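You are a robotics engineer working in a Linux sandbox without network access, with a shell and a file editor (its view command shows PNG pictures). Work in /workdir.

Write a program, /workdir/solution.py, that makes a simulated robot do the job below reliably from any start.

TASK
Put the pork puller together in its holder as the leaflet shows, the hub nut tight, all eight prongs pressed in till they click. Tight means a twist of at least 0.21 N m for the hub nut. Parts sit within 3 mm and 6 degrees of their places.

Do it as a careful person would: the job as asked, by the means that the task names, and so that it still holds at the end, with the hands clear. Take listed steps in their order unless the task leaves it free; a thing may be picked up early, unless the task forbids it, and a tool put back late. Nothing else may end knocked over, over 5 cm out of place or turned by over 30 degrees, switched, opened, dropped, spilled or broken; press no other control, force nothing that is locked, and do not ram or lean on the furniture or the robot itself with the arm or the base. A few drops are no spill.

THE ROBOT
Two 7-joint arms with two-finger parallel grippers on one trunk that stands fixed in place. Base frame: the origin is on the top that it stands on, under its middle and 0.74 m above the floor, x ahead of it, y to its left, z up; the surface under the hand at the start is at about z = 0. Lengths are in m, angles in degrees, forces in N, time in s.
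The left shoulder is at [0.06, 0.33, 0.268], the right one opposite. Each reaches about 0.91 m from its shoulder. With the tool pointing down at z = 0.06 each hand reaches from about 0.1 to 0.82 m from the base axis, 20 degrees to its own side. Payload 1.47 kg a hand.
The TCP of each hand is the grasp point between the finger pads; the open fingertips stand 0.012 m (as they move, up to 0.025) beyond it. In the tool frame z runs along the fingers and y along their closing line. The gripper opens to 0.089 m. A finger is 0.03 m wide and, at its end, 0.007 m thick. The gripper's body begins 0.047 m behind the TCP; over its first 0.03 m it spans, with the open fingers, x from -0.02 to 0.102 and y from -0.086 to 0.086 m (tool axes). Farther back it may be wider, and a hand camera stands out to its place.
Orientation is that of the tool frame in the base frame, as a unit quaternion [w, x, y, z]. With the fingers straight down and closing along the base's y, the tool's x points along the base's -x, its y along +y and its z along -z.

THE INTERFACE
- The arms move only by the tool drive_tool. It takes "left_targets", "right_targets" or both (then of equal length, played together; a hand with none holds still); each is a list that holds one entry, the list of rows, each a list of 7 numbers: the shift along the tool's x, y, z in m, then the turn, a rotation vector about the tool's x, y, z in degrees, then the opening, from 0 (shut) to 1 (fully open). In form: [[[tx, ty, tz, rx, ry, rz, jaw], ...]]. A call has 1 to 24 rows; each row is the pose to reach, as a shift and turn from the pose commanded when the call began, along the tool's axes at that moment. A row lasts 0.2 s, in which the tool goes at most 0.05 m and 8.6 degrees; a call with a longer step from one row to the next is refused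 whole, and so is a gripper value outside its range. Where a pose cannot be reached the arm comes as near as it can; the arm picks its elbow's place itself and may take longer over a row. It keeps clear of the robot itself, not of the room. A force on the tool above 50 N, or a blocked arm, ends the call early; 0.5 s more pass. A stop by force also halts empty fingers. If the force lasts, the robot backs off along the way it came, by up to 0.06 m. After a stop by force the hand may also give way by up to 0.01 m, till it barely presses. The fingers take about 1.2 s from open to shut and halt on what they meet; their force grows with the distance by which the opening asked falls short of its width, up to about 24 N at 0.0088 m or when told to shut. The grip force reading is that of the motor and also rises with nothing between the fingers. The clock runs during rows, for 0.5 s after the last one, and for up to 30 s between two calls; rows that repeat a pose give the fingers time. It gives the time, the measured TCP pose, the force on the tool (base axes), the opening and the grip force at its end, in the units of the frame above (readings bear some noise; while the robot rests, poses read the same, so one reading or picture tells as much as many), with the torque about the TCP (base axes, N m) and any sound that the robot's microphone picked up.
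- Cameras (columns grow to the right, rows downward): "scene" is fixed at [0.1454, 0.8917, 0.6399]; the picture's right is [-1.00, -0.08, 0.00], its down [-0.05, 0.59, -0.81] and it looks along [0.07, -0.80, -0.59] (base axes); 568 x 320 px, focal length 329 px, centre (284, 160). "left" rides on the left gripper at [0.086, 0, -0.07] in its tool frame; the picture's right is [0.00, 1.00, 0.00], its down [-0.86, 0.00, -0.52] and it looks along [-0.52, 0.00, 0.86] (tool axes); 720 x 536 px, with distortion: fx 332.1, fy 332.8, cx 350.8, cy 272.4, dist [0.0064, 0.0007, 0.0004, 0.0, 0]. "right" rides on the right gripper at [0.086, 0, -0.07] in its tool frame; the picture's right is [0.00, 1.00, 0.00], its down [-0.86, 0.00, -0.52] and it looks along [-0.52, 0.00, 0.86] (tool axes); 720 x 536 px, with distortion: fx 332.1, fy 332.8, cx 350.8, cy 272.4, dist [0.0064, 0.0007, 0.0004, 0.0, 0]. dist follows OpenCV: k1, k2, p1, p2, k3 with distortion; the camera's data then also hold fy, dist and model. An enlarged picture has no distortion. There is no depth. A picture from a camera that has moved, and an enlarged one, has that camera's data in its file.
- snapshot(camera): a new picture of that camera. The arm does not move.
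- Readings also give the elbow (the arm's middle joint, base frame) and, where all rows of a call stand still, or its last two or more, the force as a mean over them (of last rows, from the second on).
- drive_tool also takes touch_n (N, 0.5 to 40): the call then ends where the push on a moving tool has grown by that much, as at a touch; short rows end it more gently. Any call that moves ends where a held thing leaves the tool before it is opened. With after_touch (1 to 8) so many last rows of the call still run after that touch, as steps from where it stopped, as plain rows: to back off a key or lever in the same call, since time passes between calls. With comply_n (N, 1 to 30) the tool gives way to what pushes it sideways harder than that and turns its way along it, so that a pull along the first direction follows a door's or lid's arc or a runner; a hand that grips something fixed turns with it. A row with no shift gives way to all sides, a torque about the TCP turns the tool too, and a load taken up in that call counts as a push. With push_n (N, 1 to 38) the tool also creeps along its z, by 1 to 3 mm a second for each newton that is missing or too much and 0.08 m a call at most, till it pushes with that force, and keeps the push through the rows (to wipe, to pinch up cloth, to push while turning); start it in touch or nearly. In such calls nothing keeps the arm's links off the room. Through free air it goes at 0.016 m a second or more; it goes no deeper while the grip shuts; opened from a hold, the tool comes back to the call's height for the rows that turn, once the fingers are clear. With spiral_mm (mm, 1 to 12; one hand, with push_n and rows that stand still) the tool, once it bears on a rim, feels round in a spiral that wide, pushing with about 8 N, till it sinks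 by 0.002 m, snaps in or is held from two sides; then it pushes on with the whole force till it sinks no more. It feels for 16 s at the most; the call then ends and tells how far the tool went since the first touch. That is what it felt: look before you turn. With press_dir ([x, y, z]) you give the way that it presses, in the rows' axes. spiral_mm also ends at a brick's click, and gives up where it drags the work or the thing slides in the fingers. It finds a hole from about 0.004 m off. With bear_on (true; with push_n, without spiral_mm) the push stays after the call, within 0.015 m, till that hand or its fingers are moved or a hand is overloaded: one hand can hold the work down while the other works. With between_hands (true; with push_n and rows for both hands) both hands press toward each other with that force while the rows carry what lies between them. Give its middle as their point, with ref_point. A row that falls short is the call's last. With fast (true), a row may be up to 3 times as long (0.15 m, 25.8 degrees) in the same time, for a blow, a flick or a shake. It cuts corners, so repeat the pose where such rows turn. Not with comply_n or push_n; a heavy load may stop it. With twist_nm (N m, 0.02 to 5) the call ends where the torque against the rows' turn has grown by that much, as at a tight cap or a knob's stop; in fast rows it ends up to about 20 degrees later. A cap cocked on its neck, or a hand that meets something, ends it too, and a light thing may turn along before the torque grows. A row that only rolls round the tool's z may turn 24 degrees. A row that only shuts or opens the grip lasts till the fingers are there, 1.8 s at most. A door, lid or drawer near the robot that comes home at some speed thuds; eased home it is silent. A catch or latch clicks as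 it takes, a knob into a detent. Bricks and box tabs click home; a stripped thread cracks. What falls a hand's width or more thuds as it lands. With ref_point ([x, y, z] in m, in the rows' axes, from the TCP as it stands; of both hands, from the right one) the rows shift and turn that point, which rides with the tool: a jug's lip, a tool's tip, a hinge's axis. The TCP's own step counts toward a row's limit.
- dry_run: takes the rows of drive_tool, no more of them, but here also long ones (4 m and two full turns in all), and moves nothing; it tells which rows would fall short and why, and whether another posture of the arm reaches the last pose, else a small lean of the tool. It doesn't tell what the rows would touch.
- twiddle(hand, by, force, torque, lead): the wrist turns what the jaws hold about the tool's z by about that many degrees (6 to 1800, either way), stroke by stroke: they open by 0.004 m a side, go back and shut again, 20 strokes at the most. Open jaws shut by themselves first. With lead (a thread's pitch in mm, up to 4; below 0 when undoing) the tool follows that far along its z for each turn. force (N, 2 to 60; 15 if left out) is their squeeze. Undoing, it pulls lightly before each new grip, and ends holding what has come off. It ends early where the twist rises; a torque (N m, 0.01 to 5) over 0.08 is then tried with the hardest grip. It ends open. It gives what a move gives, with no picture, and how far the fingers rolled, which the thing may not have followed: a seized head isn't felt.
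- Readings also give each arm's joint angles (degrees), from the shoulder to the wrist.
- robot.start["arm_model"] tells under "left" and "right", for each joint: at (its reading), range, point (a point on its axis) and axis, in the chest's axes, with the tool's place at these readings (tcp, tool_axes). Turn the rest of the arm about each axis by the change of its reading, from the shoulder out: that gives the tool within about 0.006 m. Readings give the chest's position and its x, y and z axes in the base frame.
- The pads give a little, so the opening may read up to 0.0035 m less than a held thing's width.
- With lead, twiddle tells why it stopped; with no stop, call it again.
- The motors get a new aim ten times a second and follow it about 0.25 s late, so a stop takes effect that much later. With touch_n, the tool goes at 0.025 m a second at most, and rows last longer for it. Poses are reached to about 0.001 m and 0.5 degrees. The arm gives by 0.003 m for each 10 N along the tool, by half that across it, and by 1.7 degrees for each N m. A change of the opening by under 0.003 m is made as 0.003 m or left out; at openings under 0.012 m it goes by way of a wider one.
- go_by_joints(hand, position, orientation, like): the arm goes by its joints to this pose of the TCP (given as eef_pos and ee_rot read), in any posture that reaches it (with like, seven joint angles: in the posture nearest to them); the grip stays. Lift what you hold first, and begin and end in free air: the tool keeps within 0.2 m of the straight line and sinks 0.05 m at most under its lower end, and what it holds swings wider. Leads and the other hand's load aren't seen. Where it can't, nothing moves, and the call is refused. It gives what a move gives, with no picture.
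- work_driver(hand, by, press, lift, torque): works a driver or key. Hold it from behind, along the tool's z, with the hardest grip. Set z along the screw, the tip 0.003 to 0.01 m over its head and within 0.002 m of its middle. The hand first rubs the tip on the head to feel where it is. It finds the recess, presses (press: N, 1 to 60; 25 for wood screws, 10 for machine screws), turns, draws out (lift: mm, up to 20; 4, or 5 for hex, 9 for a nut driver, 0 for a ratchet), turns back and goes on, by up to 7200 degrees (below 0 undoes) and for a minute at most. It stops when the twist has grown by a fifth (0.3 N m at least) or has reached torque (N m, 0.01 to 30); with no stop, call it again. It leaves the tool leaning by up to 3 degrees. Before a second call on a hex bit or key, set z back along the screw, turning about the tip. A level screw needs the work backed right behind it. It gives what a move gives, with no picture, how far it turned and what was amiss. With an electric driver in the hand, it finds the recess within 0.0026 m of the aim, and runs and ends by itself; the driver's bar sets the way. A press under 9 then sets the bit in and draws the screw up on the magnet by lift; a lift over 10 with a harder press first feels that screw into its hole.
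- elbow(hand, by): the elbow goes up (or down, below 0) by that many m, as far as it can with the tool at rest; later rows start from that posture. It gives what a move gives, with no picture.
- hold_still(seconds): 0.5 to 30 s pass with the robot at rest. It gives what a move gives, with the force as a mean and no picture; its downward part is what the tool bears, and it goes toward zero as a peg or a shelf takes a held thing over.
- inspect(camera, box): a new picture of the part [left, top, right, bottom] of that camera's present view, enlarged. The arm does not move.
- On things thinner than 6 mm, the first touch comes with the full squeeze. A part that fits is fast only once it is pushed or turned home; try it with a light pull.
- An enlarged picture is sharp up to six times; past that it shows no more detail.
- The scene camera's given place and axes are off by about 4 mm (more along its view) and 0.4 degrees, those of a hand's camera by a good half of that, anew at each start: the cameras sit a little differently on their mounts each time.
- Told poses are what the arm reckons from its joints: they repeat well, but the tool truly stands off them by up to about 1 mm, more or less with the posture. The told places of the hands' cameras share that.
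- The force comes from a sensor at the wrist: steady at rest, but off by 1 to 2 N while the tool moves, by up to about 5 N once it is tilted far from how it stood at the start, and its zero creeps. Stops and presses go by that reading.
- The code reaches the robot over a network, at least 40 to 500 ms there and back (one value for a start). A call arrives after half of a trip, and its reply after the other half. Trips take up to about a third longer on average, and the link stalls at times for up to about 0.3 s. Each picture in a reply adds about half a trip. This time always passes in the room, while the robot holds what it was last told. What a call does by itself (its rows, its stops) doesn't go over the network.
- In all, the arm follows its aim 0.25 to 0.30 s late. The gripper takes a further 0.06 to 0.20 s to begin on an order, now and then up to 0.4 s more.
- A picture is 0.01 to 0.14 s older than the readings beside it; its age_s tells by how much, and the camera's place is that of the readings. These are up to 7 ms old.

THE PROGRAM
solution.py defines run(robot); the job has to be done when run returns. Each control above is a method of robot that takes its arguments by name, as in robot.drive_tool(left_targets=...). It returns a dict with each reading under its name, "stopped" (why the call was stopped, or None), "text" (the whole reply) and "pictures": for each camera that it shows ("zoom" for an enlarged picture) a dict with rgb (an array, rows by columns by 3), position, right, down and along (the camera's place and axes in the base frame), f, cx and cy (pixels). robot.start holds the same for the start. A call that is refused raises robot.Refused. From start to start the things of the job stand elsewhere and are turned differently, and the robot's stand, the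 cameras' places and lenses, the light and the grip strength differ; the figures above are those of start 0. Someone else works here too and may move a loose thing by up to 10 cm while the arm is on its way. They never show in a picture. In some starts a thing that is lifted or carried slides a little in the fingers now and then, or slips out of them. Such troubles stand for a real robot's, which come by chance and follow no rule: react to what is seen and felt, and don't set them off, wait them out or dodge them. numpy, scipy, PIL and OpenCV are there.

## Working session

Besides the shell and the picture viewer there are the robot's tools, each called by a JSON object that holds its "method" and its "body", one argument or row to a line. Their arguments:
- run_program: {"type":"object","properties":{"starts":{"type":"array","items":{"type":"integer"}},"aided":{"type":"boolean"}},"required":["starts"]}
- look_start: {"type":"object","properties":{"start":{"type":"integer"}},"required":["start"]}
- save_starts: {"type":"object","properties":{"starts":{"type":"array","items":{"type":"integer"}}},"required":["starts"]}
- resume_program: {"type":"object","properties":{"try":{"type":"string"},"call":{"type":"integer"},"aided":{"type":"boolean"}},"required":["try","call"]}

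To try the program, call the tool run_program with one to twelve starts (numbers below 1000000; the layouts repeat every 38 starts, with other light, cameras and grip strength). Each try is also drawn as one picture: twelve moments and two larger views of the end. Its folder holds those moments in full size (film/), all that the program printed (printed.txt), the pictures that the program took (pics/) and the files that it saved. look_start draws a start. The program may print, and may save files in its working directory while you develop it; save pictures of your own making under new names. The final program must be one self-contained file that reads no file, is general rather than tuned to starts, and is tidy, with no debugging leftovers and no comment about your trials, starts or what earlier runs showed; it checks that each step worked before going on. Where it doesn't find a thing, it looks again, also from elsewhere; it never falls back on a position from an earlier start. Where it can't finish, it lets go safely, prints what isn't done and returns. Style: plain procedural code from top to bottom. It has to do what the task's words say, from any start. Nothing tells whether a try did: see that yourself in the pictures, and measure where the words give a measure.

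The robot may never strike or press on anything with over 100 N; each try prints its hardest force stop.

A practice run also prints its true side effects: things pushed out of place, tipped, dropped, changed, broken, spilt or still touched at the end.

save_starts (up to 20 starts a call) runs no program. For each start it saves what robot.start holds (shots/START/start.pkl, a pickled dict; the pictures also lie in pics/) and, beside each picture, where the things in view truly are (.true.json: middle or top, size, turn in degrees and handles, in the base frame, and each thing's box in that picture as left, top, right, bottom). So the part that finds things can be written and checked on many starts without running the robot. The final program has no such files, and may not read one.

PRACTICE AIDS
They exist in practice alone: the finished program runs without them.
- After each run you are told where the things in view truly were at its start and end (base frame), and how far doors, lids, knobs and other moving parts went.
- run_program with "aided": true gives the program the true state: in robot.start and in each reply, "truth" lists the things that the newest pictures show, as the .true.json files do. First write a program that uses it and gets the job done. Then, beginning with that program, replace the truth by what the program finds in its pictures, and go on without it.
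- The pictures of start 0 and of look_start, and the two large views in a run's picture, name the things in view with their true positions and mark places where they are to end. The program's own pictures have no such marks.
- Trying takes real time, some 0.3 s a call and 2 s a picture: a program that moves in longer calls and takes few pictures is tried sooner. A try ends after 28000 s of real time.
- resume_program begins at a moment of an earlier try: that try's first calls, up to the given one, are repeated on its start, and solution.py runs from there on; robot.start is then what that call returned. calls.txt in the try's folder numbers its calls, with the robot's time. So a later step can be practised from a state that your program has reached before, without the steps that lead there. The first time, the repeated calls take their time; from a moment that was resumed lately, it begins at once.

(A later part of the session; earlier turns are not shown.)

```bash
cd /workdir; ls; wc -l src/*.py; diff -r src /tmp/src_045 | head -150
```

```text
dev
pics
runs
shots
solution.py
src
start0
    88 src/a_head.py
    54 src/b_shapes.py
   278 src/c_fit.py
   306 src/d_find.py
   346 src/e_move.py
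  1021 src/f_task.py
  2093 total
diff -r src/d_find.py /tmp/src_045/d_find.py
46,52d45
< def table_sides(views):
<     """How far the table reaches to the right and to the left."""
<     ahead = (MAP[:, 0, 0] > 0.15) & (MAP[:, 0, 0] < 0.5)
<     across = MAP[0, table_map(views)['green'][ahead].mean(0) > 0.4, 1]
<     return across.min(initial=0), across.max(initial=0)
< 
< 
diff -r src/e_move.py /tmp/src_045/e_move.py
38c38
<     spots += [np.array([x, y, 0]) for x in (0.14, 0.36, 0.58) for y in np.linspace(job.sides[0] + 0.1, job.sides[1] - 0.1, 6)]
---
>     spots += [np.array([x, y, 0]) for x in (0.14, 0.36, 0.58) for y in np.arange(-0.55, 0.56, 0.22)]
218,222c218,221
<         close = np.flatnonzero(distance(shape, places[:, 0]) < length(points).max() + ROOMY + least)
<         for near in np.array_split(close, len(close) // 150 + 1):
<             rough = distance(shape, middles @ axes[near] + places[near]) - least
<             k, cluster = np.nonzero(rough - sizes < np.minimum((rough + sizes).min(1, keepdims=True), ROOMY))
<             np.minimum.at(row, near[k], distance(shape, clusters[cluster] @ axes[near[k]] + places[near[k]]).min(1) - least)
---
>         near = np.flatnonzero(distance(shape, places[:, 0]) < length(points).max() + ROOMY + least)
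>         rough = distance(shape, middles @ axes[near] + places[near]) - least
>         k, cluster = np.nonzero(rough - sizes < np.minimum((rough + sizes).min(1, keepdims=True), ROOMY))
>         np.minimum.at(row, near[k], distance(shape, clusters[cluster] @ axes[near[k]] + places[near[k]]).min(1) - least)
diff -r src/f_task.py /tmp/src_045/f_task.py
53d52
<             job.sides = table_sides(views)
486c485
<     """How far each spot is from the things that hinder a hand, and from the table's edges."""
---
>     """How far each spot is from the things that hinder a hand."""
488d486
<     gaps += [spots[..., 0] - 0.08, spots[..., 1] - job.sides[0] - 0.03, job.sides[1] - spots[..., 1] - 0.03]
654,663c652,659
<     slides = [(raised(part, -slide * MM), [0.4, 0.8, 3, 0.5, 2, twist], [0, 1.5, 8, 0, 8, twist]) for slide in (6, 20, 34)]
<     swings = [(shifted(part, np.array([0, 0, 0, 0, swing, 0]), pads), [1.5, 0.8, 3, 0.5, 3, twist], [0, 1.5, 5, 0, 3, twist])
<               for swing in range(-48, 49, 6)]
<     for tries in (slides, swings):
<         other, other_merit = max((fit([view], SHAPES[name], start, spread, search, (pads[0], pad_frame(tool, start)[1]), bodies())
<                                   for start, spread, search in tries), key=merit_of)
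<         if other_merit > max(merit + 0.08, NEAR_MERIT):
<             pose, merit = other, other_merit
<         if merit > FAR_MERIT and not lay:
<             break
---
>     tries = [(raised(part, -slide * MM), [0.4, 0.8, 3, 0.5, 2, twist], [0, 1.5, 8, 0, 8, twist]) for slide in (6, 20, 34)]
>     if lay or merit < FAR_MERIT:
>         tries += [(shifted(part, np.array([0, 0, 0, 0, swing, 0]), pads), [1.5, 0.8, 3, 0.5, 3, twist], [0, 1.5, 5, 0, 3, twist])
>                   for swing in range(-48, 49, 6)]
>     others = [fit([view], SHAPES[name], start, spread, search, (pads[0], pad_frame(tool, start)[1]), bodies())
>               for start, spread, search in tries]
>     if max(map(merit_of, others)) > max(merit + 0.08, 0.4):
>         pose, merit = max(others, key=merit_of)
998c994
<     job.held, job.hand, job.goal, job.lost, job.sides = None, 'left', None, {}, (0, 0)
---
>     job.held, job.hand, job.goal, job.lost = None, 'left', None, {}
```

```bash
cd /workdir; sh dev/build.sh final; python3 dev/lint.py; cat src/a_head.py src/b_shapes.py; cat src/e_move.py
```

```text
undefined set()
unused ['run']
"""Assembles the pork puller in its holder: shaft, guard, sleeve, disc, nut, short and long prongs.

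The hand cameras find the parts by colour and measure them by fitting the outlines of their shapes.
A pose is a pair (position, axes); shapes are written in mm, everything else is in m and degrees.
"""
from itertools import product
from types import SimpleNamespace

import cv2
import numpy as np
from scipy.optimize import least_squares
from scipy.spatial.transform import Rotation

MM = 1e-3
UP = np.array([0.0, 0.0, 1.0])


# ---------------------------------------------------------------- geometry

def turn(vector):
    return Rotation.from_rotvec(vector, degrees=True).as_matrix()


def turn_of(axes):
    return Rotation.from_matrix(axes).as_rotvec(degrees=True)


def wrap(angle, period=360):
    return (angle + period / 2) % period - period / 2


def heading(vector):
    return np.degrees(np.arctan2(vector[1], vector[0]))


def length(vector):
    return np.linalg.norm(vector, axis=-1)


def unit(vector):
    return vector / np.maximum(length(vector), 1e-9)[..., None]


def standing(x, y, z=0.0, yaw=0.0):
    return np.array([x, y, z], float), turn(UP * yaw)


def yaw_of(pose):
    return heading(pose[1][:, 0])


def tilt_of(pose):
    return np.degrees(np.arccos(np.clip(pose[1][2, 2], -1, 1)))


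def to_base(pose, points):
    return np.asarray(points) @ pose[1].T + pose[0]


def to_local(pose, points):
    return (np.asarray(points) - pose[0]) @ pose[1]


def chain(first, second):
    return to_base(first, second[0]), first[1] @ second[1]


def inverse(pose):
    return -pose[0] @ pose[1], pose[1].T


# ---------------------------------------------------------------- shapes

def turned(outer, inner=(), at=(0, 0)):
    """A round solid, given by (radius, height) points of its outside and of its bore."""
    return dict(at=np.array([*at, 0]) * MM, outer=np.array(outer) * MM, inner=np.array(inner).reshape(-1, 2) * MM)


def block(x, y, z):
    low, high = np.array([x, y, z]).T * MM
    return dict(low=low, high=high)


def set_at(shape, place):
    """The shape moved by so many mm."""
    return [{key: value + np.array(place) * MM if key in ('at', 'low', 'high') else value for key, value in solid.items()}
            for solid in shape]


def prong_shape(height):
    return [turned([(3.9, 0), (4.5, 0.6), (4.5, 10), (6, 10), (6, height - 14), (2.9, height - 0.9), (0, height)])]


def around(radius, angle):
    return radius * np.cos(np.radians(angle)), radius * np.sin(np.radians(angle))


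SOCKETS = {'short': [around(39, 45 + 90 * k) for k in range(4)], 'long': [around(56, 90 * k) for k in range(4)]}
RACK_PLACES = {'shaft': (-102.5, 0, 14)}
RACK_PLACES.update({f'{kind} prong {k + 1}': (48.1 * k - 37.4, y, 15)
                    for kind, y in (('short', -30.1), ('long', 30.1)) for k in range(4)})
PRONGS = [name for name in RACK_PLACES if 'prong' in name]
SHAPES = {
    'holder': [block((-59.5, 59.5), (-74.6, 74.6), (0, 11.6)), block((-17.9, 17.9), (-17.9, 17.9), (11.6, 51.5)),
               block((-8.5, 8.5), (-8.5, 8.5), (51.5, 51.5)), block((-52.2, -36), (-40.2, 40.2), (11.7, 11.7)),
               *[turned([(4.65, 13.3)], at=(x, y)) for x in (-47.1, 47.1) for y in (-62.1, 62.1)]],
    'rack': [block((-132.3, 132.3), (-54.8, 54.8), (0, 13.4)),
             turned([(14.9, 13.4), (14.9, 44)], [(9.8, 44)], RACK_PLACES['shaft'][:2]),
             *[turned([(9.4, 13.4), (9.4, 24.6)], at=RACK_PLACES[name][:2]) for name in PRONGS]],
    'leaflet': [block((-210, 210), (0, 0), (0, 320))],
    'shaft': [block((-6, 6), (-6, 6), (1.5, 44.5)),
              turned([(6, 44.5), (6, 50), (12, 50), (12, 58), (6, 58), (6, 137.8), (4, 140.5), (4, 154), (3, 156)])],
    'guard': [turned([(16, 3.3), (16, 22)], [(6.4, 22)]),
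              turned([(78, 0), (78, 9.3)], [(6.4, 0), (6.4, 3.3), (75, 3.3), (75, 9.3)])],
    'sleeve': [turned([(12, 0), (12, 36)], [(7.4, 0), (6.4, 1), (6.4, 35), (7.4, 36)])],
    'disc': [turned([(68, 0), (68, 5), (14, 5), (14, 24)], [(6.4, 0), (6.4, 24)]),
             *[turned([(9, 5), (9, 16)], [(5, 14.5), (5.8, 16)], at) for ring in SOCKETS.values() for at in ring]],
    'nut': [turned([(14, 0), (14, 18)], [(5.25, 0), (4.3, 1), (4.3, 18)])],
    **{name: prong_shape(56 if 'short' in name else 78) for name in PRONGS},
}
LEAFLET_LEAN = turn([-33, 0, 0])
BASES = {'left': np.array([0.06, 0.33, 0]), 'right': np.array([0.06, -0.33, 0])}
ARM_BASE = [turned([(64, 0), (64, 12), (50, 12), (50, 170), (65, 170), (65, 340)])]
IDLE_ARM = [turned([(135, 120), (135, 650)])]
MAST = [turned([(62, 0), (62, 150)]), block((-250, 10), (-45, 45), (0, 700))]
HAND_BODY = [block((-24, 29), (-55, 55), (-80, -47)), block((-39, 39), (-55, 55), (-160, -80)),
             block((-60, -39), (-22, 22), (-126, -83)), block((39, 73), (-6, 6), (-130, -92)),
             block((73, 102), (-15, 15), (-103, -66)), block((102, 112), (-15, 15), (-98, -73))]
TRUNK = [(MAST, standing(0, 0)), *[(ARM_BASE, standing(*base)) for base in BASES.values()]]


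def fingertip(opening):
    """How far the fingertips stand beyond the TCP at this opening."""
    return 0.025 - 0.013 * ((opening - 0.015) / 0.074) ** 2


def finger_shape(opening, width=None):
    """The fingers at the opening, pads first; with a width, all the room that they take as they shut on it."""
    inner, gap, tip = np.array([(width or opening) / 2, opening / 2, fingertip(width or opening)]) / MM
    layers = ((16, 7.5, 46, 0), (9, 15, 46, 9), (15, 22, 72, 42), (9, 38, 72, 51), (8, 54, 92, 62))
    return [block((-half, half), sorted((side * inner, side * (gap + thick))), (tip - back, tip - front))
            for half, thick, back, front in layers for side in (-1, 1)]

# ---------------------------------------------------------------- the robot

job = SimpleNamespace()
FULL_OPENING = 0.0888
SHOULDER = 0.268
PACE = 0.04
OUTWARD = {'left': 1, 'right': -1}
RESTING_JOINTS = [-45, -11, 0, 105, 0, 85, 0]


class Setback(Exception):
    """A step went wrong in a way that a fresh attempt may mend."""


def measured(hand):
    w, x, y, z = job.reading[hand + '_ee_rot']
    return job.reading[hand + '_eef_pos'] + job.offset[hand], Rotation.from_quat([x, y, z, w]).as_matrix()


def opening_of(hand):
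    return job.reading[hand + '_opening']


def raised(pose, height):
    return pose[0] + UP * height, pose[1]


def note_reply(reply):
    job.reading = reply
    job.heard += [line for line in reply['text'].split('\n') if line.startswith('heard')]
    log_reply(reply)  #D


def note_loss(name, pose, place):
    """Notes where a lost part last stood, and where to look for it: all over, the nearest places first and twice."""
    spots = [place * [1, 1, 0], job.poses['holder'][0] + 0.01 * UP]
    spots += [np.array([x, y, 0]) for x in (0.14, 0.36, 0.58) for y in np.linspace(job.sides[0] + 0.1, job.sides[1] - 0.1, 6)]
    places = [(spot, []) for spot in sorted(spots, key=lambda spot: length((spot - place)[:2]))]
    job.lost[name] = pose, places[:9] + places[:4] + places[9:]


def check_hold(hand):
    name = job.held
    if name and hand == job.hand and opening_of(hand) < max(job.width - 8 * MM, job.width / 2):
        job.held, place = None, chain(measured(hand), job.grip)[0]
        back = (job.origin[0] - place) * [1, 1, 0]
        note_loss(name, job.origin, place + unit(back) * min(length(back), 0.04))
        raise Setback(f'the {name} slipped out of the fingers')


def mishap(trouble):
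    """A setback that counts against the pose in which the hand last set to work."""
    job.mishaps.append(job.goal)
    return Setback(trouble)


def rows_for(hand, poses):
    steps = [chain(inverse(job.aim[hand]), pose) for pose in poses]
    return {hand + '_targets': [[[*np.round([*shift, *turn_of(axes)], 6).tolist(), job.jaw[hand]] for shift, axes in steps]]}


def in_rows(last, path):
    """The path with poses put in, so that no step is longer than a row may be."""
    stops = []
    for pose in path:
        shift, spin = pose[0] - last[0], turn_of(pose[1] @ last[1].T)
        count = int(max(length(shift) / PACE, length(spin) / 8)) + 1
        stops += [(last[0] + shift * k / count, turn(spin * k / count) @ last[1]) for k in range(1, count + 1)]
        last = pose
    return stops


def drive(hand, path, **options):
    """Moves the tool along straight lines through the poses. Tells whether it came to the end."""
    while path:
        path = in_rows(job.aim[hand], path)
        stops, path = path[:24], path[24:]
        note_reply(job.robot.drive_tool(**rows_for(hand, stops), **options))
        aim, real = stops[-1], measured(hand)
        error, twist = real[0] - aim[0], turn_of(real[1] @ aim[1].T)
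        arrived = not job.reading['stopped'] and length(error) < 6 * MM and length(twist) < 3
        log_drive(hand, aim, error, twist, len(stops), options)  #D
        share = 0.5 if arrived else 1
        job.aim[hand] = aim[0] + share * error, turn(share * twist) @ aim[1]
        check_hold(hand)
        if not arrived:
            return False
    return True


def trim(hand, pose, point):
    """Drives to the pose, and again till the tool's point that matters is well in place."""
    for _ in range(4):
        drive(hand, [pose], touch_n=8)
        if job.reading['stopped'] or length((to_base(measured(hand), to_local(pose, point)) - point)[:2]) < 0.45 * MM:
            break


def set_fingers(hand, opening):
    job.jaw[hand] = min(opening / FULL_OPENING, 1)
    if abs(opening_of(hand) - opening) > 2 * MM:
        note_reply(job.robot.drive_tool(**rows_for(hand, [job.aim[hand]])))


def told_camera(picture):
    left, _, right = np.linalg.svd(np.array([picture['right'], picture['down'], picture['along']]).T)
    return np.array(picture['position']), left @ right


def make_view(hand, picture):
    position, axes = told_camera(picture)
    return prepare(SimpleNamespace(
        rgb=picture['rgb'], pose=chain((position + job.offset[hand], axes), job.mount_error[hand]),
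        focal=np.array([picture['f'], picture.get('fy', picture['f'])]), bulge=picture.get('dist', [0])[0],
        centre=np.array([picture['cx'], picture['cy']]) - 0.5,
        screens=[(finger_shape(opening_of(hand)), measured(hand))]))


def wide_view(hand):
    return make_view(hand, job.robot.snapshot(camera=hand)['pictures'][hand])


def with_colours(view):
    view.masks = colour_masks(view)
    return view


def close_view(hand, points, margin):
    """An enlarged picture of the points with a margin (m) around them."""
    mount, focal, centre, size = job.camera[hand]
    local = to_local(chain(measured(hand), mount), np.reshape(points, (-1, 3)))
    pixels, reach = local[:, :2] / local[:, 2:] * focal + centre, margin / local[:, 2:] * focal
    low, high = np.clip((pixels - reach).min(0), 0, size), np.clip((pixels + reach).max(0), 0, size)
    finest = max(1 / 6, 0.2 * MM * focal / local[:, 2].min())
    half = size / 2 * min(max(*((high - low) / size), finest), 0.95)
    middle = np.clip((low + high) / 2, half, size - half)
    box = [int(value) for value in (*(middle - half), *(middle + half))]
    return make_view(hand, job.robot.inspect(camera=hand, box=box)['pictures']['zoom'])


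# ---------------------------------------------------------------- keeping clear

ROOMY = 0.025


def hand_skin(opening, width=None):
    fingers = finger_shape(opening, width)
    return np.vstack([skin(fingers[:2], 3 * MM), skin(fingers[2:] + HAND_BODY, 9 * MM)])


def lowest_finger(pose, opening):
    return to_base(pose, skin(finger_shape(opening), 0.05))[:, 2].min()


def obstacles(hand, without=()):
    """All that the hand has to keep off: shape, pose and the least gap to leave."""
    other = 'left' if hand == 'right' else 'right'
    origin = standing(0, 0)
    found = [([block((-2000, 2000), (-2000, 2000), (-100, -1.5))], origin, 2 * MM),
             ([block((720, 2000), (-2000, 2000), (0, 2000))], origin, 10 * MM),
             (ARM_BASE, standing(*BASES[hand]), 6 * MM), (MAST, origin, 6 * MM),
             (ARM_BASE + IDLE_ARM, standing(*BASES[other]), 6 * MM)]
    for name, pose in job.poses.items():
        if name == 'leaflet':
            found.append(([block((-210, 210), (0, 120), (0, 322))], pose, 4 * MM))
        elif name not in without:
            found.append((SHAPES[name], pose, 2 * MM))
    return found


def eaves(without):
    """The space under the guard and the disc, from which there is no way straight up."""
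    return [([turned([(radius_of(name) / MM, -200), (radius_of(name) / MM, 5)])], pose, 2 * MM)
            for name, pose in job.poses.items() if name in ('guard', 'disc') and name != without and pose[0][2] > STACK]


def stacked(poses):
    """Many poses as one pair of arrays."""
    return np.array([pose[0] for pose in poses]), np.array([pose[1] for pose in poses])


def dot(first, second):
    return (first * second).sum(-1)


def arm_posture(hand, poses):
    """With the elbow upright: what the joints have to spare at each pose, as a gap, and points along wrist and forearm."""
    (places, axes), shoulder = poses, BASES[hand] + UP * SHOULDER
    along = axes[:, :, 2]
    forearm = places - 0.247 * along - shoulder
    for _ in range(6):
        hinge = unit(np.cross(forearm, along))
        offset = np.cross(hinge, along)
        wrist = places - 0.247 * along + 0.076 * offset
        span, out = length(wrist - shoulder), unit(wrist - shoulder)
        level = unit(np.cross(UP, out))
        slope = np.arccos(np.clip((span ** 2 + 0.351 ** 2 - 0.298 ** 2) / (2 * span * 0.351), -1, 1))[:, None] + 0.2225
        forearm = np.cos(slope) * out + np.sin(slope) * np.cross(level, out)
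    twist, bend, roll = np.degrees(np.arccos(np.clip(
        [dot(level, hinge), dot(forearm, along), -dot(offset, axes[:, :, 0])], -1, 1)))
    spare = [span - 0.15, 0.635 - span, (120 - twist) * MM / 2, (bend - 8) * MM, (150 - bend) * MM, (155 - roll) * MM / 4]
    balls = [places - along * k for k in (0.19, 0.25)] + [wrist - forearm * k for k in (0, 0.06, 0.12, 0.18)]
    return np.min(spare, axis=0), np.stack(balls, 1)


def gaps_left(poses, points, things):
    """For the points at each pose and for each obstacle, the gap that is left beyond its least gap, up to ROOMY.

    The points are taken in clusters, and only those clusters are looked into that may hold the nearest.
    """
    points = points[np.lexsort(np.floor(points / 0.03).T)]
    clusters = np.pad(points, ((0, -len(points) % 40), (0, 0)), 'edge').reshape(-1, 40, 3)
    middles = clusters.mean(1)
    sizes, gaps = length(clusters - middles[:, None]).max(1), np.full((len(things), len(poses[0])), ROOMY)
    for row, (shape, place, least) in zip(gaps, things):
        places, axes = to_local(place, poses[0])[:, None], poses[1].transpose(0, 2, 1) @ place[1]
        close = np.flatnonzero(distance(shape, places[:, 0]) < length(points).max() + ROOMY + least)
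        for near in np.array_split(close, len(close) // 150 + 1):
            rough = distance(shape, middles @ axes[near] + places[near]) - least
            k, cluster = np.nonzero(rough - sizes < np.minimum((rough + sizes).min(1, keepdims=True), ROOMY))
            np.minimum.at(row, near[k], distance(shape, clusters[cluster] @ axes[near[k]] + places[near[k]]).min(1) - least)
    return gaps.T


def spare_room(hand, poses, points, things):
    """For each pose and obstacle, the gap that hand and arm leave beyond its least gap; last, the same for the joints."""
    joints, balls = arm_posture(hand, poses)
    room = gaps_left(poses, points, things)
    for column, (shape, place, least) in zip(room.T, things):
        if shape is not ARM_BASE:
            column[:] = np.minimum(column, distance(shape, to_local(place, balls)).min(1) - 0.055 - least)
    return np.c_[room, np.minimum(joints, ROOMY)]


def arm_terms(hand, pose):
    """The pose as bearing and radius about the arm's base, height, the tool's swing (two values) and its roll."""
    away = pose[0] - BASES[hand]
    axes = turn(-UP * heading(away)) @ pose[1] * [1, -1, -1]
    pivot = np.cross(UP, axes[:, 2])
    swing = pivot / max(length(pivot), 1e-9) * tilt_of((None, axes))
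    return np.array([heading(away), length(away[:2]), away[2], *swing[:2], heading((turn(-swing) @ axes)[:, 0])])


def arm_pose(hand, terms):
    bearing, radius, height, swing_x, swing_y, roll = terms
    axes = turn(UP * bearing) @ turn([swing_x, swing_y, 0]) @ turn(UP * roll) * [1, -1, -1]
    return BASES[hand] + (*around(radius, bearing), height), axes


def route(hand, goal, height, reach=1, ease=0):
    """Poses that rise to the height, swing round the arm's base within the reach, and come down to the goal.

    Ease is the share of the swing, at either end, over which the arm is drawn in to that reach.
    """
    ends = [arm_terms(hand, job.aim[hand]), arm_terms(hand, goal)]
    wound = job.reading[hand + '_joint angles'][6] * OUTWARD[hand]
    ends[0][5] = wound + wrap(ends[0][5] - wound)
    tops = [np.array([bearing, max(radius, min(0.1 + 0.7 * height, 0.22, reach)) if height > z else radius, max(height, z), *rest])
            for bearing, radius, z, *rest in ends]
    swing = [np.array([bearing, min(radius, reach), *rest])
             for bearing, radius, *rest in np.array([[1 - ease, ease], [ease, 1 - ease]]) @ tops]
    corners, poses = [ends[0], tops[0], *swing, tops[1], ends[1]], []
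    for first, second in zip(corners, corners[1:]):
        change = abs(second - first)
        way = length([np.radians(change[0]) * max(first[1], second[1]), *change[1:3]])
        count = int(np.ceil(max(way / PACE, (change[0] + length(change[3:])) / 8) * 1.05))
        poses += [arm_pose(hand, first + (second - first) * k / count) for k in range(1, count + 1)]
    return poses or [goal]


def clear_route(hand, goal):
    """The lowest route on which the hand and what it holds pass all that is in the way."""
    things, points = obstacles(hand), hand_skin(opening_of(hand))
    if job.held:
        points = np.vstack([points, to_base(job.grip, skin(SHAPES[job.held], 9 * MM))])
    ends = stacked([job.aim[hand], goal])
    at_ends, best, best_slack = spare_room(hand, ends, points, things), None, -np.inf
    inner, outer = sorted(length((ends[0] - BASES[hand])[:, :2]).tolist())
    swings = [(1, 0)] + [(0.42, 0), (0.42, 0.4)] * (outer > 0.46) + [(inner, 0)] * (inner < 0.22)
    for swing, height in product(swings, np.arange(min(*ends[0][:, 2], 0.4), 0.45, 0.02)):
        path = route(hand, goal, height, *swing)
        away, room = length(stacked(path)[0][:, None] - ends[0]), spare_room(hand, stacked(path), points, things)
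        slack = (room - np.minimum((at_ends - 2 * MM + 0.1 * away[..., None]).min(1), [0.02] * len(things) + [0])).min()
        if slack > best_slack and (room > np.minimum(at_ends.min(0), 0) - 1.5 * MM)[:, :-1].all():
            best, best_slack = path, slack
        if best_slack >= 0:
            break
    if best is None:
        raise mishap(f'the {hand} hand has no clear way')
    log(f'travel {hand} to {goal[0].round(3)} top {max(p[0][2] for p in best):.3f} slack {best_slack / MM:.1f}')  #D
    return best


def in_reach(hand, goal):
    """Asks the robot whether the hand can come down to the goal, and a little beyond."""
    path = route(hand, raised(goal, 0.05), max(goal[0][2] + 0.06, 0.25))
    path = path[::-(len(path) // 23 + 1)][::-1] + [raised(goal, -3 * MM)]
    return 'fall short' not in job.robot.dry_run(**rows_for(hand, path))['text']


def travel(hand, goal):
    """Takes the hand to the goal. An elbow that has sagged is set upright, an arm that is stuck high up is unwound."""
    job.goal = hand, goal
    for attempt in range(3):
        arrived = drive(hand, clear_route(hand, goal))
        if not arrived and job.reading['stopped']:
            break
        if not arrived and attempt == 1 and job.aim[hand][0][2] > 0.24:
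            reset_arm(hand)
        elif not arrived or abs(job.reading[hand + '_joint angles'][2]) > 30:
            note_reply(job.robot.elbow(hand=hand, by=0.2))
        if arrived:
            return
    raise mishap(f'the {hand} hand did not get where it was sent')


def lookout(hand, bearing):
    """A high pose with the camera looking straight down."""
    return arm_pose(hand, [bearing * OUTWARD[hand], 0.29, 0.37, 0, -31, 0])


def resting(hand, bearing=45):
    """A high, upright pose with the elbow above the shoulder."""
    return arm_pose(hand, [bearing * OUTWARD[hand], 0.42, 0.37, 0, 0, 0])


def reset_arm(hand):
    """From high up, brings the arm to its resting pose in its plain posture."""
    position, axes = resting(hand)
    x, y, z, w = Rotation.from_matrix(axes).as_quat()
    note_reply(job.robot.go_by_joints(hand=hand, position=position.tolist(), orientation=[w, x, y, z], like=RESTING_JOINTS))
    job.aim[hand] = measured(hand)


def park(hand):
    if length(job.aim[hand][0] - resting(hand)[0]) > 0.02:
        travel(hand, resting(hand))
        if np.abs(np.subtract(job.reading[hand + '_joint angles'], RESTING_JOINTS)).max() > 15:
            reset_arm(hand)


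def use(hand):
    """Parks the other arm, so that this one has the table to itself."""
    park('left' if hand == 'right' else 'right')
    job.hand = hand
```

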